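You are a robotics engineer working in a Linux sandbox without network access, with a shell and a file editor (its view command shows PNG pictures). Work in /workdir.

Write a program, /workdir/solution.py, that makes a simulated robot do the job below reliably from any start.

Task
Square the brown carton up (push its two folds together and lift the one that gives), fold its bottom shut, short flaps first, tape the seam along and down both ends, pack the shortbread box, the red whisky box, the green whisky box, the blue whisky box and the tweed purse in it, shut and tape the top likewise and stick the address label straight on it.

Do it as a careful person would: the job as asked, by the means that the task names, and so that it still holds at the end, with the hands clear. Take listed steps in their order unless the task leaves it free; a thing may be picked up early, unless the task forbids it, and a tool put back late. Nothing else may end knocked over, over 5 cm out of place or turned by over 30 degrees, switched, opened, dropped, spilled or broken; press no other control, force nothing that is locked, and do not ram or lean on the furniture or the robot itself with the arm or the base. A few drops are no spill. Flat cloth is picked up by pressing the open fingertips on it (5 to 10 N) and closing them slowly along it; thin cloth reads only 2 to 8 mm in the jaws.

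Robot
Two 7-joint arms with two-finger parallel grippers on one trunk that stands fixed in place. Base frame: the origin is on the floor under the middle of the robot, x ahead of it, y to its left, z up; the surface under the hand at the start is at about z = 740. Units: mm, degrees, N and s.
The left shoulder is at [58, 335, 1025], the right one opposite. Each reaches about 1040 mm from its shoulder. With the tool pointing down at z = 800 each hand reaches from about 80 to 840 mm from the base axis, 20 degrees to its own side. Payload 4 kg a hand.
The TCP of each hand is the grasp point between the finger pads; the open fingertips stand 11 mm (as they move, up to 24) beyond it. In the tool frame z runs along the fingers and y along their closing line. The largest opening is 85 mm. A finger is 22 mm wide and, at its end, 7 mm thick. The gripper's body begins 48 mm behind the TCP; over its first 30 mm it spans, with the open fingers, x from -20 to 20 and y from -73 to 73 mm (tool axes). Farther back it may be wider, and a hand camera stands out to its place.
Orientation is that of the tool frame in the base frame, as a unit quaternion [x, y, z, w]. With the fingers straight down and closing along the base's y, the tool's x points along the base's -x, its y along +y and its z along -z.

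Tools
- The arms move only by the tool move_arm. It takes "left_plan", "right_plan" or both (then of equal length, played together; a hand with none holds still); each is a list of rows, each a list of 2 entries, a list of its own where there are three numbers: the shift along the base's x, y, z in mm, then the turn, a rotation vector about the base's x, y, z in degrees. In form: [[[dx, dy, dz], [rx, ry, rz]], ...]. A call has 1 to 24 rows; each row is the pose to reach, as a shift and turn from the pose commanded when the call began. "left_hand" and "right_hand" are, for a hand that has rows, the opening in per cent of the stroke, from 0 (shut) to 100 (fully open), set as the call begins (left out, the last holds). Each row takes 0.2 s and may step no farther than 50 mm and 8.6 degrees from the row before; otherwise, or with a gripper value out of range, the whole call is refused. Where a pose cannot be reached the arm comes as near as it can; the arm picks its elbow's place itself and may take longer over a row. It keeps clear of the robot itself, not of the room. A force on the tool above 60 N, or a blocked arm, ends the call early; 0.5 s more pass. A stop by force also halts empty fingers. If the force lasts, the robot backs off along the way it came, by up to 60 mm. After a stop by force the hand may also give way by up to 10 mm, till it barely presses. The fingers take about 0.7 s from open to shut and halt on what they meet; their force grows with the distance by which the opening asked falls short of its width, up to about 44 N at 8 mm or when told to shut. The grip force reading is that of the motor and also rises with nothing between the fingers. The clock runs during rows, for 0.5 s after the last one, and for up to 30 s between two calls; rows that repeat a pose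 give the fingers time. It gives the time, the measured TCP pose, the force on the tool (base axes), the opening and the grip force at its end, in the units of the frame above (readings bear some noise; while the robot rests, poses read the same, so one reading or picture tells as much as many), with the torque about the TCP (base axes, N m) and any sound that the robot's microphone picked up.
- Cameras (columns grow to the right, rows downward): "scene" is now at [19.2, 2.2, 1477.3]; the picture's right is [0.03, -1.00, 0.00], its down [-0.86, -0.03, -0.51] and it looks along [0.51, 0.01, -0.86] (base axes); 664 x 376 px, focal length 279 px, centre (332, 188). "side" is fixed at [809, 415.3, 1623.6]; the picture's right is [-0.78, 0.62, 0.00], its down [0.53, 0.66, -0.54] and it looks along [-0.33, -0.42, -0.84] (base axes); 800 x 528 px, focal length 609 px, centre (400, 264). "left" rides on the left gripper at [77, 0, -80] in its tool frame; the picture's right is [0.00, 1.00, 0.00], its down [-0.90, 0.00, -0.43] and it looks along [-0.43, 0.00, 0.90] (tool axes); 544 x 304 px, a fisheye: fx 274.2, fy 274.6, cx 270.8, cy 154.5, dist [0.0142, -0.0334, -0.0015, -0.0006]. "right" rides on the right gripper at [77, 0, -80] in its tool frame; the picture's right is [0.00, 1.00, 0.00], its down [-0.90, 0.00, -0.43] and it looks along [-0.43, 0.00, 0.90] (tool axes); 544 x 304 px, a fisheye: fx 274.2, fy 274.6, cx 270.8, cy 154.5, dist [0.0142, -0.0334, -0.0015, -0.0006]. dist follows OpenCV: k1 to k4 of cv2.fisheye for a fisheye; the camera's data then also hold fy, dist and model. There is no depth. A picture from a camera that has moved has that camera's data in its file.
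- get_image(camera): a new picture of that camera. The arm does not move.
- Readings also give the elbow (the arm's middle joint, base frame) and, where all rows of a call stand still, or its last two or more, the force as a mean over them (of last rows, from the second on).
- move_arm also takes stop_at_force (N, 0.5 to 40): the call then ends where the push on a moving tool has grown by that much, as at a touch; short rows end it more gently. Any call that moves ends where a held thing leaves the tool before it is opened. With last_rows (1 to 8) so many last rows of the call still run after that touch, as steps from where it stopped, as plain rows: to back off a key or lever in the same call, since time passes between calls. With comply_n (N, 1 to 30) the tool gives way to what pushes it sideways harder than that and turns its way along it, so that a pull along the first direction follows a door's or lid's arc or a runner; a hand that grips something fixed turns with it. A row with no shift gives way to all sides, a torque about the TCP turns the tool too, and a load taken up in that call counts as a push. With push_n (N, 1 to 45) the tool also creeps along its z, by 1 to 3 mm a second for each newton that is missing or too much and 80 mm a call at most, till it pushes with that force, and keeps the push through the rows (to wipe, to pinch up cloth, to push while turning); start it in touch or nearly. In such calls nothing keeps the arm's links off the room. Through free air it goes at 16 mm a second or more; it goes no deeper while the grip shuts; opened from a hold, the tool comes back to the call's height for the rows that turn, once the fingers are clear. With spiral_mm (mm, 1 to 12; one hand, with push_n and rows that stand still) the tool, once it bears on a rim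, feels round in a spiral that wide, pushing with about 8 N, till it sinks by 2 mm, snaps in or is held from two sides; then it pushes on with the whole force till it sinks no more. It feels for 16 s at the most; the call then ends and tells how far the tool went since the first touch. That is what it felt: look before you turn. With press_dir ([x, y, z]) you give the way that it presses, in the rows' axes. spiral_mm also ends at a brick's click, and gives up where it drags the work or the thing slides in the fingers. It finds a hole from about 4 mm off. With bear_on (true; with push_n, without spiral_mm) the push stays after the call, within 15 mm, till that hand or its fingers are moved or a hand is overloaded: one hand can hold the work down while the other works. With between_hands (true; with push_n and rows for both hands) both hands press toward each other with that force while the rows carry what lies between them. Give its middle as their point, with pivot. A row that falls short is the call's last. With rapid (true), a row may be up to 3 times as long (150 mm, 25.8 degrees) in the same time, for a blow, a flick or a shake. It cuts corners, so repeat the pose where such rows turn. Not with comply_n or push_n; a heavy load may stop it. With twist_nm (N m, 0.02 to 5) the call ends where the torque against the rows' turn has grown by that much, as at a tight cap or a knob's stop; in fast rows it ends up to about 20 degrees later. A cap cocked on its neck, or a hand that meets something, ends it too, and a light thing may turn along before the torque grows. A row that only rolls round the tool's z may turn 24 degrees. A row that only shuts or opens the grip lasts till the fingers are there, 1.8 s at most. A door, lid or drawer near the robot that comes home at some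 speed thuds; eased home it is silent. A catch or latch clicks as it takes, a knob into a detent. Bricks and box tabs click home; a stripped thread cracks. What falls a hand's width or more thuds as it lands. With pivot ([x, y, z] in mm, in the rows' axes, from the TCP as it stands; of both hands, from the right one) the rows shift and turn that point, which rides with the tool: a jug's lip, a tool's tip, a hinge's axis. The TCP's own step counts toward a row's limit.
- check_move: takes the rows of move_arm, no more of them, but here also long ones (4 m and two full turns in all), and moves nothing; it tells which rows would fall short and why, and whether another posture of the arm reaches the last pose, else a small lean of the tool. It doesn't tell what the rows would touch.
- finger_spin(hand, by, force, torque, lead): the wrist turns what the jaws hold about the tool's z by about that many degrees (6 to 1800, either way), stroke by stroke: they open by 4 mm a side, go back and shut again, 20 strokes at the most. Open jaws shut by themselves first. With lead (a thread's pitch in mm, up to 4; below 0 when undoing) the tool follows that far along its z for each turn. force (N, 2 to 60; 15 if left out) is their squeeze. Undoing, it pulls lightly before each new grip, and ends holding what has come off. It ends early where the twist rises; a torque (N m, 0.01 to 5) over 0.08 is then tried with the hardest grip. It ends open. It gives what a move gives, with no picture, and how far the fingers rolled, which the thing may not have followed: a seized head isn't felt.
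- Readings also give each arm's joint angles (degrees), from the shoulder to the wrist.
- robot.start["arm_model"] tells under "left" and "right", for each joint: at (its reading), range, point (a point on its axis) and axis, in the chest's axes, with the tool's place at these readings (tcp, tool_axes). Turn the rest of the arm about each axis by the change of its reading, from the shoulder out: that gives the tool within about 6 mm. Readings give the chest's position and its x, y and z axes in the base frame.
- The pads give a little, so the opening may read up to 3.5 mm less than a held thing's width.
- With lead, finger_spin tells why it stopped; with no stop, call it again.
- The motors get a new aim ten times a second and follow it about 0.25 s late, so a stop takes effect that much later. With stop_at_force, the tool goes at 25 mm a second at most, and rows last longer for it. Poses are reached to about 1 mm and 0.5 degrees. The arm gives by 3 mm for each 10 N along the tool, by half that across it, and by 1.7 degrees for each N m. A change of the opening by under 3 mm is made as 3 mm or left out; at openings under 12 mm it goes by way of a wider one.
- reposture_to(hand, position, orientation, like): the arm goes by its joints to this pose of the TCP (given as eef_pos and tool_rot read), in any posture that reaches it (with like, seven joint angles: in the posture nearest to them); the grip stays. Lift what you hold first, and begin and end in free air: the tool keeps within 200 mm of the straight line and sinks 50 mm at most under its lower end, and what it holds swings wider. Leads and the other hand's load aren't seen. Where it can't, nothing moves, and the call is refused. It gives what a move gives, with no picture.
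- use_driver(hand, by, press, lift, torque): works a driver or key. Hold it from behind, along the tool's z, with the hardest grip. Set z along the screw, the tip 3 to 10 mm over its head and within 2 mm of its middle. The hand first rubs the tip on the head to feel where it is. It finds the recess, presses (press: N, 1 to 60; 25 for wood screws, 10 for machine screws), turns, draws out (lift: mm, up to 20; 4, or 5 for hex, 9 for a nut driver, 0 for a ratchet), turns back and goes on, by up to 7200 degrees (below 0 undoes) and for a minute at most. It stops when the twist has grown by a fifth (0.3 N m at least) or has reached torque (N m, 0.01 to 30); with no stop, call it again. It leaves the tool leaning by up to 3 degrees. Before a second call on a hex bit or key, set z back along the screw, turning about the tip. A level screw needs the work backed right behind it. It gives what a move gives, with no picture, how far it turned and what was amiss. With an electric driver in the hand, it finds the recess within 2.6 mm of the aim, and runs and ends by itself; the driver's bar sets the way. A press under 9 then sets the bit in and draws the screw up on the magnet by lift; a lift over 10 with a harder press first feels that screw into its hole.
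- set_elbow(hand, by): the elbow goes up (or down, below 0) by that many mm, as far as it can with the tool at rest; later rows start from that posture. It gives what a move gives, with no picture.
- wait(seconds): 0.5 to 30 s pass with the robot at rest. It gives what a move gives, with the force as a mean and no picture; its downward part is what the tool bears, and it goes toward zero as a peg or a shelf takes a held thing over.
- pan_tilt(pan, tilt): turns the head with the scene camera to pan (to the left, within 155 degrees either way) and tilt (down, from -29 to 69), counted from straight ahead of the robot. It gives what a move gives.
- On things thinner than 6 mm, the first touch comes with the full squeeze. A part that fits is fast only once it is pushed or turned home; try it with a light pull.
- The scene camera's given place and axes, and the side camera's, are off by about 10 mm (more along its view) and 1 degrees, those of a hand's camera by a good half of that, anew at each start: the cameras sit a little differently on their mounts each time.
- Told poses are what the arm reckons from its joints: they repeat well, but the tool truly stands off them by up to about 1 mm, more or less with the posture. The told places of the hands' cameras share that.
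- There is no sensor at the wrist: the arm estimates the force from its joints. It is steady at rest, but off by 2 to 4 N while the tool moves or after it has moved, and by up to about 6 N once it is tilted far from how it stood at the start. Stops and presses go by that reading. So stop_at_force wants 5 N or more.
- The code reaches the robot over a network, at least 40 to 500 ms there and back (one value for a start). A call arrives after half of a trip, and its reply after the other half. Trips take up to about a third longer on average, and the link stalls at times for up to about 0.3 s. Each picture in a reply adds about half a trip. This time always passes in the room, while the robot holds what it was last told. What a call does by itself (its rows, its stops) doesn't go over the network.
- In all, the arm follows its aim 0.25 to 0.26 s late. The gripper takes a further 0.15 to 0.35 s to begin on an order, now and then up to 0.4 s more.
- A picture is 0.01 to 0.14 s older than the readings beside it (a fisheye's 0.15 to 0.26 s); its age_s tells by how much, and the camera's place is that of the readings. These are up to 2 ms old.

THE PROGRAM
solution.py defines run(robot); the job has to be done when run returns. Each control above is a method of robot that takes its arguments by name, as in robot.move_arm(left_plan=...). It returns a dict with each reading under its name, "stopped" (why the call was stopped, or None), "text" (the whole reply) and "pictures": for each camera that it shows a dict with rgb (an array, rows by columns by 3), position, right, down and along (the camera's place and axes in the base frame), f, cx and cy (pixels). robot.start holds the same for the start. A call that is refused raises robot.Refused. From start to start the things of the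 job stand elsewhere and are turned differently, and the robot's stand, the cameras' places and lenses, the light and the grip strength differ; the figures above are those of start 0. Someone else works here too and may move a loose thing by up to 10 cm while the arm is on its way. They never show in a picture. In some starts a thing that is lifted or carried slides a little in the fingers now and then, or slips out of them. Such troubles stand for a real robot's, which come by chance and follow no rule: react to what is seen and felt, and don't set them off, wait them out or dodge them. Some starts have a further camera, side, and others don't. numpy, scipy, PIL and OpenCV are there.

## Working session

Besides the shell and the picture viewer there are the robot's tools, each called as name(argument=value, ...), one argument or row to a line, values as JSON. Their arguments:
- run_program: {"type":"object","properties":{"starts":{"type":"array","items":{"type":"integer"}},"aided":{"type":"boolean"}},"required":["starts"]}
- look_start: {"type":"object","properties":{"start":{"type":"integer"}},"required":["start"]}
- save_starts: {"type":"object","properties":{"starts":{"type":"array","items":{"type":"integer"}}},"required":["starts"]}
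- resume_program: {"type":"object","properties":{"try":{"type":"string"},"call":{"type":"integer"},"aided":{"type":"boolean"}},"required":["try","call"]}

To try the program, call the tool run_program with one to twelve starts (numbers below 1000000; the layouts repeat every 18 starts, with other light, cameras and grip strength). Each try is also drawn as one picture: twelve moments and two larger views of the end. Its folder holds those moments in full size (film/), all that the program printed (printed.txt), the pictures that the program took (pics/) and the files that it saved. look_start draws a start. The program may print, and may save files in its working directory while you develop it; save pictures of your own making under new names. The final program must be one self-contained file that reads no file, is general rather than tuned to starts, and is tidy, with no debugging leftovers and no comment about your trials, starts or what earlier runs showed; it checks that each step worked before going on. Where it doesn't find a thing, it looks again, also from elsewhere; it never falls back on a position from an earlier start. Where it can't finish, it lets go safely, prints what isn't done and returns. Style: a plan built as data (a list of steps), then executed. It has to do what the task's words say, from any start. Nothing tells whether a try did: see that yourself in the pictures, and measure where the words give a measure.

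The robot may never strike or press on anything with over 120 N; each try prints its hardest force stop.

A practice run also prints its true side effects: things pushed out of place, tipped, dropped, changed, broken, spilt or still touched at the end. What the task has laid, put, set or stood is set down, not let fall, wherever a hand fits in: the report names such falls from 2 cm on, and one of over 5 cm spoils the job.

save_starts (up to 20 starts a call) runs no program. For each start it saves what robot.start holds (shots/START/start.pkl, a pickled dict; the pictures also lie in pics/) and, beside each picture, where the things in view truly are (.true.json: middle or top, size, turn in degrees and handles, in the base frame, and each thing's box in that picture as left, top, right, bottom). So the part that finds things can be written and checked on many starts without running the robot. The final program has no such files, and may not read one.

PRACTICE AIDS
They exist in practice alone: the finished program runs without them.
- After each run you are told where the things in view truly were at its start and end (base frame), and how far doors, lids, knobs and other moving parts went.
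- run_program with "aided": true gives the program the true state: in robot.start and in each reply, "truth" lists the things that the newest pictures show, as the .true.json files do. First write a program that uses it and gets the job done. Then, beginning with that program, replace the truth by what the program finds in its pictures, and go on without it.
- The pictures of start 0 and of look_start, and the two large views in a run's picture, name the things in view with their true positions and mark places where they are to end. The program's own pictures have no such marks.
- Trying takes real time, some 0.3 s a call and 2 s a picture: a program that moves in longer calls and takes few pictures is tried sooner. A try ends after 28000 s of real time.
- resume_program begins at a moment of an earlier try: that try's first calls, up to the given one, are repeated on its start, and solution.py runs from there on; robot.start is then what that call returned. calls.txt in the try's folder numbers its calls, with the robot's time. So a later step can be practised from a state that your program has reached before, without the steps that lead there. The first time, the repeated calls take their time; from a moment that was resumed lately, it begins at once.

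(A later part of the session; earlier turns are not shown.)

run_program(
  starts=[72,73,74,75,76,77,78,79,80,81,82,83],
  aided=false,
)

```text
start 72: the program ran to its end; ended at 1290 s after 714 calls; force stops 0; side effects: none; picture: runs/074_start72/film.png
truly, at the start (base frame, mm): brown carton middle [483.0, -17.0, 742.0], turned -86.0 degrees; shortbread box middle [566.0, 215.0, 758.0], turned -105.0 degrees; brown carton inside top [439.0, -21.0, 818.0], turned -86.0 degrees; whisky box middle [333.0, 197.0, 758.0], turned 94.0 degrees; whisky box middle [403.0, 183.0, 758.0], turned -85.0 degrees; whisky box middle [678.0, 57.0, 758.0], turned -149.0 degrees; tweed purse middle [722.0, 212.0, 752.0], turned 54.0 degrees; address label middle [710.0, -386.0, 815.0], turned -101.0 degrees; brown carton back wall middle [495.0, -167.0, 751.0], turned to 178.0 degrees (shut 90.0, open 0.0); brown carton back bottom flap middle [406.0, -173.0, 751.0], turned to 0.0 degrees (shut 90.0, open 0.0); brown carton back top flap middle [583.0, -160.0, 751.0], turned to 0.0 degrees (shut 90.0, open 0.0); red tape gun middle [486.0, -361.0, 769.0], turned -9.0 degrees; blue connector middle [495.0, 341.0, 748.0], turned 176.0 degrees; red connector middle [445.0, 344.0, 748.0], turned 176.0 degrees; oak stave middle [458.0, -487.0, 815.0], turned -4.0 degrees; oak stave middle [522.0, -491.0, 815.0], turned -4.0 degrees
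truly, at the end (base frame, mm): brown carton middle [567.0, 196.0, 792.0], turned -47.0 degrees; shortbread box middle [459.0, 199.0, 765.0], turned -137.0 degrees; brown carton inside top [511.0, 143.0, 748.0], turned -47.0 degrees; whisky box middle [503.0, 153.0, 761.0], turned 44.0 degrees; whisky box middle [538.0, 115.0, 765.0], turned -136.0 degrees; whisky box middle [489.0, 167.0, 799.0], turned -137.0 degrees; tweed purse middle [532.0, 125.0, 794.0], turned 45.0 degrees; address label middle [489.0, 118.0, 845.0], turned 43.0 degrees; oak stave middle [458.0, -487.0, 815.0], turned -4.0 degrees; oak stave middle [455.0, -524.0, 815.0], turned -4.0 degrees; oak stave middle [453.0, -561.0, 815.0], turned -4.0 degrees; yellow connector middle [348.0, 350.0, 748.0], turned 176.0 degrees; oak stave middle [522.0, -491.0, 815.0], turned -4.0 degrees; white connector middle [395.0, 347.0, 748.0], turned 176.0 degrees; brown carton left top flap middle [464.0, 196.0, 839.0], turned to 89.8 degrees (shut 90.0, open 0.0); oak stave middle [519.0, -528.0, 815.0], turned -4.0 degrees
truly, parts that move: brown carton back wall turns from 90 (shut) to 0 (open) degrees: 178 at the start, 45 to 178 on the way, 92.5 at the end; brown carton back bottom flap turns from 90 (shut) to 0 (open) degrees: 0 at the start, -1.2 to 90.3 on the way, 90 at the end; brown carton back top flap turns from 90 (shut) to 0 (open) degrees: 0 at the start, -64.7 to 90.3 on the way, 90.2 at the end; brown carton front bottom flap turns from 90 (shut) to 0 (open) degrees: 0 at the start, 0 to 90.3 on the way, 90 at the end; brown carton left bottom flap turns from 90 (shut) to 0 (open) degrees: 0 at the start, 0 to 146.4 on the way, 89.7 at the end; brown carton left wall turns from 90 (shut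) to 0 (open) degrees: 2 at the start, 2 to 96.6 on the way, 87.5 at the end; brown carton front top flap turns from 90 (shut) to 0 (open) degrees: 0 at the start, -46.9 to 90.3 on the way, 90.1 at the end; brown carton left top flap turns from 90 (shut) to 0 (open) degrees: 0 at the start, 0 to 97.7 on the way, 89.8 at the end
The parcel is packed, taped and labelled.

start 73: the program ran to its end; ended at 1268 s after 729 calls; force stops 0; side effects: none; picture: runs/074_start73/film.png
truly, at the start (base frame, mm): brown carton middle [442.0, 50.0, 742.0], turned -95.0 degrees; shortbread box middle [674.0, 105.0, 758.0], turned 13.0 degrees; brown carton inside top [397.0, 54.0, 818.0], turned -95.0 degrees; whisky box middle [348.0, 270.0, 758.0], turned -96.0 degrees; whisky box middle [417.0, 263.0, 758.0], turned -94.0 degrees; whisky box middle [487.0, 257.0, 758.0], turned -97.0 degrees; tweed purse middle [627.0, 5.0, 752.0], turned -96.0 degrees; address label middle [657.0, -332.0, 815.0], turned -95.0 degrees; brown carton back top flap middle [516.0, -108.0, 751.0], turned to 0.0 degrees (shut 90.0, open 0.0); brown carton back wall middle [428.0, -99.0, 751.0], turned to 178.0 degrees (shut 90.0, open 0.0); red tape gun middle [438.0, -291.0, 769.0], turned -5.0 degrees; brown carton front top flap middle [530.0, 42.0, 742.0], turned to 0.0 degrees (shut 90.0, open 0.0); brown carton back bottom flap middle [339.0, -91.0, 751.0], turned to 0.0 degrees (shut 90.0, open 0.0); brown carton left top flap middle [529.0, 77.0, 748.0], turned to 0.0 degrees (shut 90.0, open 0.0); red connector middle [446.0, 400.0, 748.0], turned 175.0 degrees; blue connector middle [496.0, 396.0, 748.0], turned 175.0 degrees
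truly, at the end (base frame, mm): brown carton middle [571.0, 249.0, 792.0], turned -47.0 degrees; shortbread box middle [464.0, 254.0, 765.0], turned -138.0 degrees; brown carton inside top [515.0, 197.0, 748.0], turned -47.0 degrees; whisky box middle [507.0, 206.0, 761.0], turned -138.0 degrees; whisky box middle [545.0, 165.0, 765.0], turned -137.0 degrees; whisky box middle [493.0, 220.0, 799.0], turned -138.0 degrees; tweed purse middle [536.0, 170.0, 795.0], turned -138.0 degrees; address label middle [491.0, 171.0, 845.0], turned 42.0 degrees; oak stave middle [433.0, -431.0, 815.0], turned -5.0 degrees; oak stave middle [429.0, -468.0, 815.0], turned -5.0 degrees; oak stave middle [426.0, -504.0, 815.0], turned -5.0 degrees; brown carton left top flap middle [468.0, 250.0, 839.0], turned to 89.8 degrees (shut 90.0, open 0.0); oak stave middle [422.0, -541.0, 815.0], turned -5.0 degrees; oak stave middle [496.0, -437.0, 815.0], turned -5.0 degrees; oak stave middle [493.0, -474.0, 815.0], turned -5.0 degrees; oak stave middle [489.0, -510.0, 815.0], turned -5.0 degrees
truly, parts that move: brown carton back top flap turns from 90 (shut) to 0 (open) degrees: 0 at the start, -63.5 to 90.3 on the way, 90.1 at the end; brown carton back wall turns from 90 (shut) to 0 (open) degrees: 178 at the start, 47.9 to 178 on the way, 92.5 at the end; brown carton front top flap turns from 90 (shut) to 0 (open) degrees: 0 at the start, -48.7 to 90.3 on the way, 90.1 at the end; brown carton back bottom flap turns from 90 (shut) to 0 (open) degrees: 0 at the start, 0 to 90.3 on the way, 90 at the end; brown carton left top flap turns from 90 (shut) to 0 (open) degrees: 0 at the start, 0 to 90 on the way, 89.8 at the end; brown carton left wall turns from 90 (shut) to 0 (open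) degrees: 2 at the start, 2 to 96.4 on the way, 87.5 at the end; brown carton front bottom flap turns from 90 (shut) to 0 (open) degrees: 0 at the start, -0.3 to 90.3 on the way, 90 at the end; brown carton right bottom flap turns from 90 (shut) to 0 (open) degrees: -0 at the start, -0 to 148.6 on the way, 89.9 at the end
The parcel is packed, taped and labelled.

start 74: the program ran to its end; ended at 2412 s after 1056 calls; force stops 0; side effects: tape gun on the floor; picture: runs/074_start74/film.png
truly, at the start (base frame, mm): brown carton middle [503.0, 200.0, 742.0], turned -87.0 degrees; shortbread box middle [741.0, 212.0, 758.0], turned 91.0 degrees; brown carton inside top [458.0, 198.0, 818.0], turned -87.0 degrees; whisky box middle [379.0, 404.0, 758.0], turned -88.0 degrees; whisky box middle [448.0, 408.0, 758.0], turned -86.0 degrees; whisky box middle [706.0, 312.0, 758.0], turned 17.0 degrees; tweed purse middle [761.0, 431.0, 752.0], turned -17.0 degrees; address label middle [770.0, -147.0, 815.0], turned -87.0 degrees; brown carton back bottom flap middle [421.0, 46.0, 751.0], turned to 0.0 degrees (shut 90.0, open 0.0); brown carton right bottom flap middle [427.0, 11.0, 744.0], turned to -0.0 degrees (shut 90.0, open 0.0); blue connector middle [507.0, 550.0, 748.0], turned -177.0 degrees; red connector middle [457.0, 547.0, 748.0], turned -177.0 degrees; white connector middle [407.0, 545.0, 748.0], turned -177.0 degrees; brown carton back wall middle [510.0, 51.0, 751.0], turned to 178.0 degrees (shut 90.0, open 0.0); brown carton right wall middle [512.0, 15.0, 744.0], turned to 2.0 degrees (shut 90.0, open 0.0); yellow connector middle [359.0, 543.0, 748.0], turned -177.0 degrees
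truly, at the end (base frame, mm): brown carton middle [436.0, 302.0, 792.0], turned 8.0 degrees; shortbread box middle [372.0, 214.0, 765.0], turned 99.0 degrees; brown carton inside top [447.0, 226.0, 748.0], turned 8.0 degrees; whisky box middle [434.0, 224.0, 761.0], turned -82.0 degrees; whisky box middle [415.0, 220.0, 799.0], turned -82.0 degrees; tweed purse middle [480.0, 230.0, 795.0], turned -83.0 degrees; address label middle [770.0, -147.0, 815.0], turned -87.0 degrees; brown carton front top flap middle [440.0, 272.0, 866.0], turned to 52.2 degrees (shut 90.0, open 0.0); brown carton left top flap middle [377.0, 218.0, 840.0], turned to 88.7 degrees (shut 90.0, open 0.0); brown carton back top flap middle [460.0, 181.0, 866.0], turned to 52.6 degrees (shut 90.0, open 0.0); brown carton left wall middle [339.0, 211.0, 792.0], turned to 87.5 degrees (shut 90.0, open 0.0); brown carton right top flap middle [523.0, 235.0, 840.0], turned to 88.7 degrees (shut 90.0, open 0.0); cask lid middle [453.0, -465.0, 757.0], turned 93.0 degrees; oak stave middle [568.0, -388.0, 815.0], turned 3.0 degrees; oak stave middle [570.0, -425.0, 815.0], turned 3.0 degrees; oak stave middle [566.0, -351.0, 815.0], turned 3.0 degrees
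truly, parts that move: brown carton back bottom flap turns from 90 (shut) to 0 (open) degrees: 0 at the start, 0 to 90.3 on the way, 90 at the end; brown carton right bottom flap turns from 90 (shut) to 0 (open) degrees: -0 at the start, -0 to 146.1 on the way, 89.7 at the end; brown carton back wall turns from 90 (shut) to 0 (open) degrees: 178 at the start, 45.4 to 178 on the way, 92.5 at the end; brown carton right wall turns from 90 (shut) to 0 (open) degrees: 2 at the start, 2 to 134.6 on the way, 87.5 at the end; brown carton front bottom flap turns from 90 (shut) to 0 (open) degrees: 0 at the start, 0 to 90.3 on the way, 90 at the end; brown carton back top flap turns from 90 (shut) to 0 (open) degrees: 0 at the start, -46.6 to 90.3 on the way, 52.6 at the end; brown carton right top flap turns from 90 (shut) to 0 (open) degrees: -0 at the start, -0 to 91.4 on the way, 88.7 at the end; brown carton left bottom flap turns from 90 (shut) to 0 (open) degrees: 0 at the start, 0 to 148.7 on the way, 89.7 at the end
tape the bottom: stopped in row 13 (right hand): the held thing left the tool; the commanded pose is now the measured one
tape the top: stopped (right hand): the held thing left the tool; the commanded pose is now the measured one
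tape the top: the tape gun is not to be seen
tape the top: the tape gun is not to be seen
tape the top: the tape gun is not to be seen
tape the top: the tape gun is not to be seen
tape the top: the tape gun is not to be seen
tape the top: the tape gun is not to be seen
Not done: tape the top; turn the parcel for the label; stick the label on; put the gun back; check the label

start 75: the program ran to its end; ended at 1323 s after 773 calls; force stops 0; side effects: none; picture: runs/074_start75/film.png
truly, at the start (base frame, mm): brown carton middle [564.0, -60.0, 742.0], turned -97.0 degrees; shortbread box middle [694.0, 136.0, 758.0], turned -95.0 degrees; brown carton inside top [519.0, -54.0, 818.0], turned -97.0 degrees; whisky box middle [513.0, 110.0, 758.0], turned 0.0 degrees; whisky box middle [784.0, -35.0, 758.0], turned 32.0 degrees; whisky box middle [597.0, 207.0, 758.0], turned 163.0 degrees; tweed purse middle [798.0, 201.0, 752.0], turned -124.0 degrees; address label middle [769.0, -447.0, 815.0], turned -97.0 degrees; brown carton back wall middle [546.0, -208.0, 751.0], turned to 178.0 degrees (shut 90.0, open 0.0); brown carton back bottom flap middle [458.0, -198.0, 751.0], turned to 0.0 degrees (shut 90.0, open 0.0); white connector middle [527.0, 296.0, 748.0], turned 173.0 degrees; brown carton right wall middle [542.0, -244.0, 744.0], turned to 2.0 degrees (shut 90.0, open 0.0); brown carton right bottom flap middle [457.0, -233.0, 744.0], turned to -0.0 degrees (shut 90.0, open 0.0); red connector middle [577.0, 290.0, 748.0], turned 173.0 degrees; yellow connector middle [479.0, 302.0, 748.0], turned 173.0 degrees; blue connector middle [626.0, 284.0, 748.0], turned 173.0 degrees
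truly, at the end (base frame, mm): brown carton middle [611.0, 154.0, 792.0], turned -47.0 degrees; shortbread box middle [502.0, 157.0, 765.0], turned -137.0 degrees; brown carton inside top [555.0, 101.0, 748.0], turned -47.0 degrees; whisky box middle [545.0, 109.0, 761.0], turned 44.0 degrees; whisky box middle [582.0, 72.0, 765.0], turned 43.0 degrees; whisky box middle [533.0, 125.0, 799.0], turned 43.0 degrees; tweed purse middle [570.0, 80.0, 794.0], turned -137.0 degrees; address label middle [532.0, 74.0, 845.0], turned 42.0 degrees; oak stave middle [543.0, -540.0, 815.0], turned -7.0 degrees; yellow connector middle [479.0, 302.0, 748.0], turned 173.0 degrees; small hoop middle [422.0, -561.0, 747.0], turned 83.0 degrees; red tape gun middle [525.0, -397.0, 769.0], turned -6.0 degrees; oak stave middle [538.0, -577.0, 815.0], turned -7.0 degrees; brown carton left top flap middle [507.0, 154.0, 839.0], turned to 89.8 degrees (shut 90.0, open 0.0); brown carton left wall middle [480.0, 180.0, 792.0], turned to 87.5 degrees (shut 90.0, open 0.0); oak stave middle [534.0, -613.0, 815.0], turned -7.0 degrees
truly, parts that move: brown carton back wall turns from 90 (shut) to 0 (open) degrees: 178 at the start, 45.7 to 178 on the way, 92.5 at the end; brown carton back bottom flap turns from 90 (shut) to 0 (open) degrees: 0 at the start, 0 to 90.3 on the way, 90 at the end; brown carton right wall turns from 90 (shut) to 0 (open) degrees: 2 at the start, 2 to 134.3 on the way, 87.5 at the end; brown carton right bottom flap turns from 90 (shut) to 0 (open) degrees: -0 at the start, -0 to 148.8 on the way, 89.7 at the end; brown carton back top flap turns from 90 (shut) to 0 (open) degrees: 0 at the start, -63.1 to 90.3 on the way, 90.2 at the end; brown carton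 right top flap turns from 90 (shut) to 0 (open) degrees: -0 at the start, -0 to 90 on the way, 89.8 at the end; brown carton front bottom flap turns from 90 (shut) to 0 (open) degrees: 0 at the start, 0 to 90.3 on the way, 90 at the end; brown carton left wall turns from 90 (shut) to 0 (open) degrees: 2 at the start, 2 to 96.5 on the way, 87.5 at the end
find the things: the flat carton is not to be seen
find the things: the flat carton is not to be seen
find the things: the flat carton is not to be seen
find the things: the flat carton is not to be seen
The parcel is packed, taped and labelled.

start 76: the program ran to its end; ended at 1482 s after 755 calls; force stops 0; side effects: none; picture: runs/074_start76/film.png
truly, at the start (base frame, mm): brown carton middle [480.0, 131.0, 742.0], turned 4.0 degrees; shortbread box middle [680.0, 500.0, 758.0], turned -70.0 degrees; brown carton inside top [483.0, 87.0, 818.0], turned 4.0 degrees; whisky box middle [317.0, 423.0, 758.0], turned -78.0 degrees; whisky box middle [405.0, 397.0, 758.0], turned -74.0 degrees; whisky box middle [504.0, 387.0, 758.0], turned -80.0 degrees; tweed purse middle [592.0, 363.0, 752.0], turned -105.0 degrees; address label middle [765.0, -155.0, 815.0], turned -64.0 degrees; blue connector middle [454.0, 547.0, 748.0], turned -176.0 degrees; brown carton left bottom flap middle [450.0, 44.0, 748.0], turned to 0.0 degrees (shut 90.0, open 0.0); red connector middle [404.0, 544.0, 748.0], turned -176.0 degrees; brown carton front bottom flap middle [485.0, 43.0, 742.0], turned to 0.0 degrees (shut 90.0, open 0.0); white connector middle [354.0, 540.0, 748.0], turned -176.0 degrees; brown carton left wall middle [445.0, 129.0, 748.0], turned to 2.0 degrees (shut 90.0,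 open 0.0); red tape gun middle [525.0, -112.0, 769.0], turned 3.0 degrees; yellow connector middle [307.0, 537.0, 748.0], turned -176.0 degrees
truly, at the end (base frame, mm): brown carton middle [538.0, 391.0, 792.0], turned -47.0 degrees; shortbread box middle [428.0, 394.0, 765.0], turned -136.0 degrees; brown carton inside top [482.0, 339.0, 748.0], turned -47.0 degrees; whisky box middle [473.0, 348.0, 761.0], turned -137.0 degrees; whisky box middle [507.0, 311.0, 765.0], turned -137.0 degrees; whisky box middle [459.0, 362.0, 799.0], turned -136.0 degrees; tweed purse middle [496.0, 316.0, 794.0], turned -137.0 degrees; address label middle [460.0, 312.0, 845.0], turned 42.0 degrees; brown carton left top flap middle [435.0, 392.0, 839.0], turned to 89.8 degrees (shut 90.0, open 0.0); brown carton back top flap middle [458.0, 308.0, 843.0], turned to 90.1 degrees (shut 90.0, open 0.0); brown carton left wall middle [408.0, 419.0, 792.0], turned to 87.5 degrees (shut 90.0, open 0.0); brown carton front top flap middle [510.0, 366.0, 843.0], turned to 90.1 degrees (shut 90.0, open 0.0); brown carton back wall middle [430.0, 283.0, 792.0], turned to 92.5 degrees (shut 90.0, open 0.0); oak stave middle [533.0, -389.0, 815.0], turned 4.0 degrees; brown carton right top flap middle [533.0, 282.0, 839.0], turned to 89.8 degrees (shut 90.0, open 0.0); oak stave middle [530.0, -352.0, 815.0], turned 4.0 degrees
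truly, parts that move: brown carton left bottom flap turns from 90 (shut) to 0 (open) degrees: 0 at the start, -0.6 to 146.3 on the way, 89.7 at the end; brown carton front bottom flap turns from 90 (shut) to 0 (open) degrees: 0 at the start, 0 to 90.3 on the way, 90 at the end; brown carton left wall turns from 90 (shut) to 0 (open) degrees: 2 at the start, 2 to 97 on the way, 87.5 at the end; brown carton left top flap turns from 90 (shut) to 0 (open) degrees: 0 at the start, 0 to 90 on the way, 89.8 at the end; brown carton front top flap turns from 90 (shut) to 0 (open) degrees: 0 at the start, -64.1 to 90.3 on the way, 90.1 at the end; brown carton back bottom flap turns from 90 (shut) to 0 (open) degrees: 0 at the start, 0 to 90.3 on the way, 90 at the end; brown carton back top flap turns from 90 (shut) to 0 (open) degrees: 0 at the start, -47.9 to 90.3 on the way, 90.1 at the end; brown carton back wall turns from 90 (shut) to 0 (open) degrees: 178 at the start, 45 to 178 on the way, 92.5 at the end
The parcel is packed, taped and labelled.

start 77: the program ran to its end; ended at 1308 s after 720 calls; force stops 0; side effects: none; picture: runs/074_start77/film.png
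truly, at the start (base frame, mm): brown carton middle [451.0, 76.0, 742.0], turned -94.0 degrees; shortbread box middle [559.0, 239.0, 758.0], turned -25.0 degrees; brown carton inside top [407.0, 79.0, 818.0], turned -94.0 degrees; whisky box middle [352.0, 294.0, 758.0], turned -94.0 degrees; whisky box middle [422.0, 289.0, 758.0], turned -92.0 degrees; whisky box middle [638.0, 70.0, 758.0], turned -131.0 degrees; tweed purse middle [674.0, 221.0, 752.0], turned -114.0 degrees; address label middle [675.0, -301.0, 815.0], turned -94.0 degrees; blue connector middle [498.0, 423.0, 748.0], turned 176.0 degrees; red connector middle [448.0, 426.0, 748.0], turned 176.0 degrees; brown carton back wall middle [441.0, -74.0, 751.0], turned to 178.0 degrees (shut 90.0, open 0.0); white connector middle [398.0, 430.0, 748.0], turned 176.0 degrees; brown carton back top flap middle [529.0, -80.0, 751.0], turned to 0.0 degrees (shut 90.0, open 0.0); brown carton right wall middle [438.0, -109.0, 744.0], turned to 2.0 degrees (shut 90.0, open 0.0); brown carton back bottom flap middle [352.0, -67.0, 751.0], turned to 0.0 degrees (shut 90.0, open 0.0); brown carton right bottom flap middle [354.0, -103.0, 744.0], turned to -0.0 degrees (shut 90.0, open 0.0)
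truly, at the end (base frame, mm): shortbread box middle [461.0, 276.0, 765.0], turned -138.0 degrees; brown carton inside top [512.0, 218.0, 748.0], turned -47.0 degrees; whisky box middle [503.0, 228.0, 761.0], turned -137.0 degrees; whisky box middle [540.0, 189.0, 765.0], turned -137.0 degrees; whisky box middle [488.0, 241.0, 799.0], turned -138.0 degrees; tweed purse middle [528.0, 196.0, 794.0], turned -137.0 degrees; address label middle [489.0, 193.0, 845.0], turned 42.0 degrees; oak stave middle [453.0, -405.0, 815.0], turned -4.0 degrees; oak stave middle [451.0, -442.0, 815.0], turned -4.0 degrees; oak stave middle [448.0, -479.0, 815.0], turned -4.0 degrees; brown carton left top flap middle [465.0, 271.0, 839.0], turned to 89.8 degrees (shut 90.0, open 0.0); oak stave middle [446.0, -516.0, 815.0], turned -4.0 degrees; brown carton left wall middle [438.0, 298.0, 792.0], turned to 87.5 degrees (shut 90.0, open 0.0); oak stave middle [517.0, -409.0, 815.0], turned -4.0 degrees; oak stave middle [443.0, -552.0, 815.0], turned -4.0 degrees; oak stave middle [515.0, -446.0, 815.0], turned -4.0 degrees
truly, parts that move: brown carton back wall turns from 90 (shut) to 0 (open) degrees: 178 at the start, 45 to 178 on the way, 92.5 at the end; brown carton back top flap turns from 90 (shut) to 0 (open) degrees: 0 at the start, -63.1 to 90.3 on the way, 90.2 at the end; brown carton right wall turns from 90 (shut) to 0 (open) degrees: 2 at the start, 2 to 135 on the way, 87.5 at the end; brown carton back bottom flap turns from 90 (shut) to 0 (open) degrees: 0 at the start, -0.1 to 90.3 on the way, 90 at the end; brown carton right bottom flap turns from 90 (shut) to 0 (open) degrees: -0 at the start, -0 to 149 on the way, 89.7 at the end; brown carton front bottom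 flap turns from 90 (shut) to 0 (open) degrees: 0 at the start, 0 to 90.3 on the way, 90 at the end; brown carton left bottom flap turns from 90 (shut) to 0 (open) degrees: 0 at the start, 0 to 149 on the way, 89.7 at the end; brown carton left wall turns from 90 (shut) to 0 (open) degrees: 2 at the start, 2 to 96.9 on the way, 87.5 at the end
The parcel is packed, taped and labelled.

start 78: the program ran to its end; ended at 1390 s after 712 calls; force stops 0; side effects: none; picture: runs/074_start78/film.png
truly, at the start (base frame, mm): brown carton middle [448.0, 8.0, 742.0], turned -90.0 degrees; shortbread box middle [636.0, 251.0, 758.0], turned 98.0 degrees; brown carton inside top [404.0, 8.0, 818.0], turned -90.0 degrees; whisky box middle [360.0, 249.0, 758.0], turned 66.0 degrees; whisky box middle [452.0, 199.0, 758.0], turned -78.0 degrees; whisky box middle [534.0, 253.0, 758.0], turned -87.0 degrees; tweed purse middle [789.0, 277.0, 752.0], turned 38.0 degrees; address label middle [749.0, -342.0, 815.0], turned -99.0 degrees; brown carton back wall middle [447.0, -142.0, 751.0], turned to 178.0 degrees (shut 90.0, open 0.0); brown carton back top flap middle [536.0, -143.0, 751.0], turned to 0.0 degrees (shut 90.0, open 0.0); brown carton back bottom flap middle [359.0, -142.0, 751.0], turned to 0.0 degrees (shut 90.0, open 0.0); brown carton right wall middle [447.0, -177.0, 744.0], turned to 2.0 degrees (shut 90.0, open 0.0); brown carton left wall middle [448.0, 43.0, 748.0], turned to 2.0 degrees (shut 90.0, open 0.0); brown carton right bottom flap middle [362.0, -177.0, 744.0], turned to -0.0 degrees (shut 90.0, open 0.0); brown carton front top flap middle [537.0, 7.0, 742.0], turned to 0.0 degrees (shut 90.0, open 0.0); brown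 carton front bottom flap middle [359.0, 8.0, 742.0], turned to 0.0 degrees (shut 90.0, open 0.0)
truly, at the end (base frame, mm): brown carton middle [554.0, 215.0, 792.0], turned -48.0 degrees; shortbread box middle [445.0, 219.0, 765.0], turned 42.0 degrees; whisky box middle [487.0, 171.0, 761.0], turned 43.0 degrees; whisky box middle [525.0, 130.0, 765.0], turned -139.0 degrees; whisky box middle [475.0, 185.0, 799.0], turned -138.0 degrees; tweed purse middle [518.0, 138.0, 795.0], turned 40.0 degrees; address label middle [476.0, 138.0, 845.0], turned 43.0 degrees; brown carton left top flap middle [451.0, 217.0, 839.0], turned to 89.8 degrees (shut 90.0, open 0.0); yellow connector middle [371.0, 361.0, 748.0], turned -180.0 degrees; brown carton left wall middle [424.0, 244.0, 792.0], turned to 87.5 degrees (shut 90.0, open 0.0); oak stave middle [534.0, -468.0, 815.0], turned 0.0 degrees; white connector middle [419.0, 361.0, 748.0], turned -180.0 degrees; oak stave middle [535.0, -505.0, 815.0], turned 0.0 degrees; small hoop middle [418.0, -503.0, 747.0], turned 90.0 degrees; red connector middle [469.0, 361.0, 748.0], turned -180.0 degrees; oak stave middle [535.0, -542.0, 815.0], turned 0.0 degrees
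truly, parts that move: brown carton back wall turns from 90 (shut) to 0 (open) degrees: 178 at the start, 45 to 178 on the way, 92.5 at the end; brown carton back top flap turns from 90 (shut) to 0 (open) degrees: 0 at the start, -65 to 90.3 on the way, 90.2 at the end; brown carton back bottom flap turns from 90 (shut) to 0 (open) degrees: 0 at the start, -1.3 to 90.3 on the way, 90 at the end; brown carton right wall turns from 90 (shut) to 0 (open) degrees: 2 at the start, 2 to 135 on the way, 87.5 at the end; brown carton left wall turns from 90 (shut) to 0 (open) degrees: 2 at the start, 2 to 96 on the way, 87.5 at the end; brown carton right bottom flap turns from 90 (shut) to 0 (open) degrees: -0 at the start, -0 to 148.7 on the way, 89.7 at the end; brown carton front top flap turns from 90 (shut) to 0 (open) degrees: 0 at the start, -46.4 to 90.3 on the way, 90.2 at the end; brown carton front bottom flap turns from 90 (shut) to 0 (open) degrees: 0 at the start, -2.3 to 90.3 on the way, 90 at the end
The parcel is packed, taped and labelled.

start 79: the program ran to its end; ended at 1413 s after 722 calls; force stops 0; side effects: none; picture: runs/074_start79/film.png
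truly, at the start (base frame, mm): brown carton middle [506.0, -77.0, 742.0], turned -122.0 degrees; shortbread box middle [630.0, 142.0, 758.0], turned -91.0 degrees; brown carton inside top [468.0, -54.0, 818.0], turned -122.0 degrees; whisky box middle [406.0, 213.0, 758.0], turned -94.0 degrees; whisky box middle [519.0, 160.0, 758.0], turned -128.0 degrees; whisky box middle [711.0, 135.0, 758.0], turned 67.0 degrees; tweed purse middle [738.0, -56.0, 752.0], turned -144.0 degrees; address label middle [778.0, -406.0, 815.0], turned -106.0 degrees; red connector middle [504.0, 308.0, 748.0], turned 175.0 degrees; blue connector middle [554.0, 303.0, 748.0], turned 175.0 degrees; white connector middle [454.0, 313.0, 748.0], turned 175.0 degrees; yellow connector middle [407.0, 317.0, 748.0], turned 175.0 degrees; brown carton left bottom flap middle [452.0, -3.0, 748.0], turned to 0.0 degrees (shut 90.0, open 0.0); brown carton back wall middle [427.0, -205.0, 751.0], turned to 178.0 degrees (shut 90.0, open 0.0); brown carton right wall middle [409.0, -235.0, 744.0], turned to 2.0 degrees (shut 90.0, open 0.0); brown carton back bottom flap middle [352.0, -158.0, 751.0], turned to 0.0 degrees (shut 90.0, open 0.0)
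truly, at the end (base frame, mm): brown carton middle [572.0, 162.0, 792.0], turned -47.0 degrees; shortbread box middle [464.0, 168.0, 765.0], turned -137.0 degrees; brown carton inside top [515.0, 110.0, 748.0], turned -47.0 degrees; whisky box middle [507.0, 120.0, 761.0], turned -137.0 degrees; whisky box middle [541.0, 82.0, 765.0], turned -137.0 degrees; whisky box middle [494.0, 135.0, 799.0], turned 43.0 degrees; tweed purse middle [534.0, 90.0, 794.0], turned -138.0 degrees; address label middle [492.0, 84.0, 845.0], turned 42.0 degrees; oak stave middle [492.0, -523.0, 815.0], turned -5.0 degrees; oak stave middle [489.0, -560.0, 815.0], turned -5.0 degrees; yellow connector middle [407.0, 317.0, 748.0], turned 175.0 degrees; red tape gun middle [488.0, -396.0, 769.0], turned -5.0 degrees; white connector middle [454.0, 313.0, 748.0], turned 175.0 degrees; brown carton left top flap middle [468.0, 163.0, 839.0], turned to 89.8 degrees (shut 90.0, open 0.0); oak stave middle [486.0, -597.0, 815.0], turned -5.0 degrees; small hoop middle [373.0, -548.0, 747.0], turned 85.0 degrees
truly, parts that move: brown carton left bottom flap turns from 90 (shut) to 0 (open) degrees: 0 at the start, 0 to 149.4 on the way, 89.7 at the end; brown carton back wall turns from 90 (shut) to 0 (open) degrees: 178 at the start, 45 to 178 on the way, 92.4 at the end; brown carton right wall turns from 90 (shut) to 0 (open) degrees: 2 at the start, 2 to 135 on the way, 87.6 at the end; brown carton back bottom flap turns from 90 (shut) to 0 (open) degrees: 0 at the start, 0 to 90.4 on the way, 90 at the end; brown carton right bottom flap turns from 90 (shut) to 0 (open) degrees: -0 at the start, -0 to 149 on the way, 89.7 at the end; brown carton back top flap turns from 90 (shut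) to 0 (open) degrees: 0 at the start, -64.5 to 90.3 on the way, 90.2 at the end; brown carton right top flap turns from 90 (shut) to 0 (open) degrees: -0 at the start, -0 to 90 on the way, 89.9 at the end; brown carton front bottom flap turns from 90 (shut) to 0 (open) degrees: 0 at the start, 0 to 90.3 on the way, 90 at the end
The parcel is packed, taped and labelled.

start 80: the program ran to its end; ended at 1444 s after 792 calls; force stops 0; side effects: none; picture: runs/074_start80/film.png
truly, at the start (base frame, mm): brown carton middle [507.0, 77.0, 742.0], turned -111.0 degrees; shortbread box middle [706.0, -25.0, 758.0], turned -172.0 degrees; brown carton inside top [465.0, 93.0, 818.0], turned -111.0 degrees; whisky box middle [372.0, 222.0, 758.0], turned 84.0 degrees; whisky box middle [474.0, 318.0, 758.0], turned -120.0 degrees; whisky box middle [642.0, 304.0, 758.0], turned -123.0 degrees; tweed purse middle [772.0, 371.0, 752.0], turned 23.0 degrees; address label middle [796.0, -270.0, 815.0], turned -91.0 degrees; white connector middle [479.0, 462.0, 748.0], turned 174.0 degrees; red connector middle [529.0, 457.0, 748.0], turned 174.0 degrees; yellow connector middle [431.0, 467.0, 748.0], turned 174.0 degrees; blue connector middle [578.0, 452.0, 748.0], turned 174.0 degrees; brown carton back bottom flap middle [370.0, -31.0, 751.0], turned to 0.0 degrees (shut 90.0, open 0.0); brown carton back wall middle [453.0, -63.0, 751.0], turned to 178.0 degrees (shut 90.0, open 0.0); brown carton back top flap middle [536.0, -94.0, 751.0], turned to 0.0 degrees (shut 90.0, open 0.0); brown carton front bottom flap middle [423.0, 109.0, 742.0], turned to 0.0 degrees (shut 90.0, open 0.0)
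truly, at the end (base frame, mm): brown carton middle [573.0, 301.0, 792.0], turned -46.0 degrees; shortbread box middle [464.0, 301.0, 765.0], turned -137.0 degrees; brown carton inside top [518.0, 248.0, 748.0], turned -46.0 degrees; whisky box middle [509.0, 255.0, 761.0], turned 44.0 degrees; whisky box middle [546.0, 216.0, 765.0], turned -136.0 degrees; whisky box middle [495.0, 270.0, 799.0], turned -137.0 degrees; tweed purse middle [543.0, 225.0, 795.0], turned 46.0 degrees; address label middle [495.0, 221.0, 845.0], turned 44.0 degrees; brown carton left top flap middle [470.0, 299.0, 839.0], turned to 89.8 degrees (shut 90.0, open 0.0); brown carton left wall middle [442.0, 325.0, 792.0], turned to 87.5 degrees (shut 90.0, open 0.0); oak stave middle [502.0, -411.0, 815.0], turned -6.0 degrees; oak stave middle [498.0, -448.0, 815.0], turned -6.0 degrees; oak stave middle [506.0, -374.0, 815.0], turned -6.0 degrees; oak stave middle [495.0, -484.0, 815.0], turned -6.0 degrees; oak stave middle [491.0, -521.0, 815.0], turned -6.0 degrees; small hoop middle [386.0, -397.0, 747.0], turned 84.0 degrees
truly, parts that move: brown carton back bottom flap turns from 90 (shut) to 0 (open) degrees: 0 at the start, 0 to 90.3 on the way, 90 at the end; brown carton back wall turns from 90 (shut) to 0 (open) degrees: 178 at the start, 45 to 178 on the way, 92.5 at the end; brown carton back top flap turns from 90 (shut) to 0 (open) degrees: 0 at the start, -61.3 to 90.3 on the way, 90.1 at the end; brown carton front bottom flap turns from 90 (shut) to 0 (open) degrees: 0 at the start, -0.1 to 90.3 on the way, 90 at the end; brown carton left bottom flap turns from 90 (shut) to 0 (open) degrees: 0 at the start, 0 to 148.5 on the way, 89.7 at the end; brown carton left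 wall turns from 90 (shut) to 0 (open) degrees: 2 at the start, 2 to 97 on the way, 87.5 at the end; brown carton right bottom flap turns from 90 (shut) to 0 (open) degrees: -0 at the start, -0 to 149.3 on the way, 89.9 at the end; brown carton right wall turns from 90 (shut) to 0 (open) degrees: 2 at the start, 2 to 135 on the way, 87.5 at the end
tape the bottom: the gun has slid in the fingers
pack the shortbread box: the shortbread box is not in the carton
The parcel is packed, taped and labelled.

start 81: the program ran to its end; ended at 1396 s after 709 calls; force stops 0; side effects: none; picture: runs/074_start81/film.png
truly, at the start (base frame, mm): brown carton middle [559.0, 115.0, 742.0], turned -94.0 degrees; shortbread box middle [816.0, 100.0, 758.0], turned -112.0 degrees; brown carton inside top [515.0, 118.0, 818.0], turned -94.0 degrees; whisky box middle [459.0, 332.0, 758.0], turned -94.0 degrees; whisky box middle [529.0, 328.0, 758.0], turned -92.0 degrees; whisky box middle [668.0, 284.0, 758.0], turned 28.0 degrees; tweed purse middle [803.0, 240.0, 752.0], turned 94.0 degrees; address label middle [786.0, -260.0, 815.0], turned -94.0 degrees; brown carton back bottom flap middle [461.0, -29.0, 751.0], turned to 0.0 degrees (shut 90.0, open 0.0); brown carton back wall middle [550.0, -34.0, 751.0], turned to 178.0 degrees (shut 90.0, open 0.0); red connector middle [553.0, 465.0, 748.0], turned 176.0 degrees; blue connector middle [603.0, 462.0, 748.0], turned 176.0 degrees; white connector middle [503.0, 469.0, 748.0], turned 176.0 degrees; yellow connector middle [455.0, 472.0, 748.0], turned 176.0 degrees; brown carton back top flap middle [638.0, -40.0, 751.0], turned to 0.0 degrees (shut 90.0, open 0.0); brown carton front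 bottom flap middle [470.0, 121.0, 742.0], turned to 0.0 degrees (shut 90.0, open 0.0)
truly, at the end (base frame, mm): brown carton middle [595.0, 311.0, 792.0], turned -47.0 degrees; shortbread box middle [486.0, 315.0, 765.0], turned -137.0 degrees; brown carton inside top [539.0, 259.0, 748.0], turned -47.0 degrees; whisky box middle [529.0, 268.0, 761.0], turned -136.0 degrees; whisky box middle [565.0, 229.0, 765.0], turned -137.0 degrees; whisky box middle [518.0, 284.0, 799.0], turned 43.0 degrees; tweed purse middle [558.0, 240.0, 794.0], turned 43.0 degrees; address label middle [516.0, 233.0, 845.0], turned 43.0 degrees; brown carton left top flap middle [492.0, 312.0, 839.0], turned to 89.8 degrees (shut 90.0, open 0.0); brown carton left wall middle [465.0, 339.0, 792.0], turned to 87.5 degrees (shut 90.0, open 0.0); brown carton back top flap middle [515.0, 228.0, 843.0], turned to 90.1 degrees (shut 90.0, open 0.0); small hoop middle [446.0, -394.0, 747.0], turned 86.0 degrees; brown carton front top flap middle [567.0, 285.0, 843.0], turned to 90.1 degrees (shut 90.0, open 0.0); oak stave middle [562.0, -403.0, 815.0], turned -4.0 degrees; oak stave middle [560.0, -439.0, 815.0], turned -4.0 degrees; oak stave middle [565.0, -366.0, 815.0], turned -4.0 degrees
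truly, parts that move: brown carton back bottom flap turns from 90 (shut) to 0 (open) degrees: 0 at the start, 0 to 90.3 on the way, 90 at the end; brown carton back wall turns from 90 (shut) to 0 (open) degrees: 178 at the start, 45 to 178 on the way, 92.5 at the end; brown carton back top flap turns from 90 (shut) to 0 (open) degrees: 0 at the start, -59.4 to 90.3 on the way, 90.1 at the end; brown carton front bottom flap turns from 90 (shut) to 0 (open) degrees: 0 at the start, 0 to 90.3 on the way, 90 at the end; brown carton left bottom flap turns from 90 (shut) to 0 (open) degrees: 0 at the start, 0 to 149.2 on the way, 89.7 at the end; brown carton left wall turns from 90 (shut) to 0 (open) degrees: 2 at the start, 2 to 96.8 on the way, 87.5 at the end; brown carton front top flap turns from 90 (shut) to 0 (open) degrees: 0 at the start, -51.6 to 90.3 on the way, 90.1 at the end; brown carton right wall turns from 90 (shut) to 0 (open) degrees: 2 at the start, 2 to 135 on the way, 87.5 at the end
The parcel is packed, taped and labelled.

start 82: the program ran to its end; ended at 1267 s after 723 calls; force stops 0; side effects: none; picture: runs/074_start82/film.png
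truly, at the start (base frame, mm): brown carton middle [389.0, 147.0, 742.0], turned -91.0 degrees; shortbread box middle [490.0, 382.0, 758.0], turned 77.0 degrees; brown carton inside top [344.0, 148.0, 818.0], turned -91.0 degrees; whisky box middle [327.0, 381.0, 758.0], turned -165.0 degrees; whisky box middle [626.0, 224.0, 758.0], turned 68.0 degrees; whisky box middle [419.0, 356.0, 758.0], turned -93.0 degrees; tweed purse middle [648.0, 407.0, 752.0], turned 45.0 degrees; address label middle [631.0, -218.0, 815.0], turned -91.0 degrees; brown carton back wall middle [385.0, -3.0, 751.0], turned to 178.0 degrees (shut 90.0, open 0.0); brown carton back bottom flap middle [297.0, -1.0, 751.0], turned to 0.0 degrees (shut 90.0, open 0.0); brown carton back top flap middle [474.0, -5.0, 751.0], turned to 0.0 degrees (shut 90.0, open 0.0); brown carton front bottom flap middle [300.0, 149.0, 742.0], turned to 0.0 degrees (shut 90.0, open 0.0); brown carton left wall middle [389.0, 182.0, 748.0], turned to 2.0 degrees (shut 90.0, open 0.0); brown carton front top flap middle [477.0, 145.0, 742.0], turned to 0.0 degrees (shut 90.0, open 0.0); brown carton left bottom flap middle [304.0, 184.0, 748.0], turned to 0.0 degrees (shut 90.0, open 0.0); brown carton left top flap middle [474.0, 180.0, 748.0], turned to 0.0 degrees (shut 90.0, open 0.0)
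truly, at the end (base frame, mm): brown carton middle [509.0, 338.0, 792.0], turned -47.0 degrees; shortbread box middle [400.0, 341.0, 765.0], turned 44.0 degrees; brown carton inside top [453.0, 285.0, 748.0], turned -47.0 degrees; whisky box middle [443.0, 294.0, 761.0], turned 44.0 degrees; whisky box middle [480.0, 256.0, 765.0], turned 43.0 degrees; whisky box middle [431.0, 309.0, 799.0], turned -136.0 degrees; tweed purse middle [472.0, 266.0, 794.0], turned 43.0 degrees; address label middle [432.0, 260.0, 845.0], turned 43.0 degrees; brown carton left top flap middle [406.0, 338.0, 839.0], turned to 89.8 degrees (shut 90.0, open 0.0); oak stave middle [413.0, -407.0, 815.0], turned -1.0 degrees; oak stave middle [414.0, -370.0, 815.0], turned -1.0 degrees; oak stave middle [412.0, -444.0, 815.0], turned -1.0 degrees; oak stave middle [415.0, -333.0, 815.0], turned -1.0 degrees; oak stave middle [412.0, -481.0, 815.0], turned -1.0 degrees; brown carton left wall middle [379.0, 365.0, 792.0], turned to 87.5 degrees (shut 90.0, open 0.0); brown carton front top flap middle [481.0, 312.0, 843.0], turned to 90.1 degrees (shut 90.0, open 0.0)
truly, parts that move: brown carton back wall turns from 90 (shut) to 0 (open) degrees: 178 at the start, 45 to 178 on the way, 92.5 at the end; brown carton back bottom flap turns from 90 (shut) to 0 (open) degrees: 0 at the start, 0 to 90.3 on the way, 90 at the end; brown carton back top flap turns from 90 (shut) to 0 (open) degrees: 0 at the start, -52.4 to 90.3 on the way, 90.2 at the end; brown carton front bottom flap turns from 90 (shut) to 0 (open) degrees: 0 at the start, -0.3 to 90.3 on the way, 90 at the end; brown carton left wall turns from 90 (shut) to 0 (open) degrees: 2 at the start, 2 to 97.9 on the way, 87.5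 at the end; brown carton front top flap turns from 90 (shut) to 0 (open) degrees: 0 at the start, -60.9 to 90.3 on the way, 90.1 at the end; brown carton left bottom flap turns from 90 (shut) to 0 (open) degrees: 0 at the start, 0 to 148.4 on the way, 89.7 at the end; brown carton left top flap turns from 90 (shut) to 0 (open) degrees: 0 at the start, 0 to 92.4 on the way, 89.8 at the end
The parcel is packed, taped and labelled.

start 83: the program ran to its end; ended at 1300 s after 740 calls; force stops 0; side effects: none; picture: runs/074_start83/film.png
truly, at the start (base frame, mm): brown carton middle [479.0, 141.0, 742.0], turned -90.0 degrees; shortbread box middle [685.0, 18.0, 758.0], turned -166.0 degrees; brown carton inside top [435.0, 141.0, 818.0], turned -90.0 degrees; whisky box middle [340.0, 303.0, 758.0], turned -85.0 degrees; whisky box middle [424.0, 339.0, 758.0], turned -84.0 degrees; whisky box middle [491.0, 332.0, 758.0], turned -94.0 degrees; tweed purse middle [683.0, 195.0, 752.0], turned -112.0 degrees; address label middle [739.0, -281.0, 815.0], turned -70.0 degrees; brown carton back bottom flap middle [390.0, -9.0, 751.0], turned to 0.0 degrees (shut 90.0, open 0.0); brown carton right bottom flap middle [394.0, -44.0, 744.0], turned to -0.0 degrees (shut 90.0, open 0.0); brown carton back wall middle [479.0, -9.0, 751.0], turned to 178.0 degrees (shut 90.0, open 0.0); brown carton right wall middle [479.0, -44.0, 744.0], turned to 2.0 degrees (shut 90.0, open 0.0); blue connector middle [487.0, 476.0, 748.0], turned -178.0 degrees; red connector middle [437.0, 474.0, 748.0], turned -178.0 degrees; white connector middle [387.0, 473.0, 748.0], turned -178.0 degrees; yellow connector middle [339.0, 472.0, 748.0], turned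 -178.0 degrees
truly, at the end (base frame, mm): shortbread box middle [439.0, 315.0, 765.0], turned 43.0 degrees; brown carton inside top [491.0, 259.0, 748.0], turned -48.0 degrees; whisky box middle [481.0, 267.0, 761.0], turned -137.0 degrees; whisky box middle [519.0, 226.0, 765.0], turned -138.0 degrees; whisky box middle [469.0, 281.0, 799.0], turned -137.0 degrees; tweed purse middle [511.0, 231.0, 795.0], turned -139.0 degrees; address label middle [469.0, 232.0, 845.0], turned 42.0 degrees; brown carton left top flap middle [444.0, 312.0, 839.0], turned to 89.8 degrees (shut 90.0, open 0.0); brown carton left wall middle [418.0, 339.0, 792.0], turned to 87.5 degrees (shut 90.0, open 0.0); brown carton back top flap middle [466.0, 228.0, 843.0], turned to 90.2 degrees (shut 90.0, open 0.0); brown carton front top flap middle [519.0, 285.0, 843.0], turned to 90.1 degrees (shut 90.0, open 0.0); oak stave middle [526.0, -389.0, 815.0], turned 2.0 degrees; oak stave middle [527.0, -426.0, 815.0], turned 2.0 degrees; oak stave middle [525.0, -352.0, 815.0], turned 2.0 degrees; oak stave middle [528.0, -463.0, 815.0], turned 2.0 degrees; yellow connector middle [339.0, 472.0, 748.0], turned -178.0 degrees
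truly, parts that move: brown carton back bottom flap turns from 90 (shut) to 0 (open) degrees: 0 at the start, -1.4 to 90.3 on the way, 90 at the end; brown carton right bottom flap turns from 90 (shut) to 0 (open) degrees: -0 at the start, -0 to 149 on the way, 89.7 at the end; brown carton back wall turns from 90 (shut) to 0 (open) degrees: 178 at the start, 45 to 178 on the way, 92.5 at the end; brown carton right wall turns from 90 (shut) to 0 (open) degrees: 2 at the start, 2 to 135 on the way, 87.5 at the end; brown carton front bottom flap turns from 90 (shut) to 0 (open) degrees: 0 at the start, 0 to 90.3 on the way, 90 at the end; brown carton back top flap turns from 90 (shut) to 0 (open) degrees: 0 at the start, -51.4 to 90.3 on the way, 90.2 at the end; brown carton left bottom flap turns from 90 (shut) to 0 (open) degrees: 0 at the start, 0 to 149.1 on the way, 89.7 at the end; brown carton front top flap turns from 90 (shut) to 0 (open) degrees: 0 at the start, -61.9 to 90.3 on the way, 90.1 at the end
The parcel is packed, taped and labelled.
```

```bash
cd /workdir; ls runs/074_start72/film; python - <<'E'
import cv2,glob,numpy as np
ims=[]
for s in range(72,84):
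    f=sorted(glob.glob(f'/workdir/runs/074_start{s}/film/*.png'))[-1]; im=cv2.imread(f); h,w=im.shape[:2]
    im=cv2.resize(im[int(h*.22):int(h*.68),int(w*.25):int(w*.78)],None,fx=1.15*664/w,fy=1.15*664/w,interpolation=cv2.INTER_CUBIC); cv2.putText(im,str(s),(3,14),0,.5,(0,255,255),1); ims.append(im)
cv2.imwrite('v/a.png',np.vstack([np.hstack(ims[k:k+4]) for k in (0,4,8)]))
E
```

```text
00_0s.png
01_328s.png
02_676s.png
03_750s.png
04_819s.png
05_850s.png
06_984s.png
07_1070s.png
08_1128s.png
09_1171s.png
10_1272s.png
11_1290s.png
```

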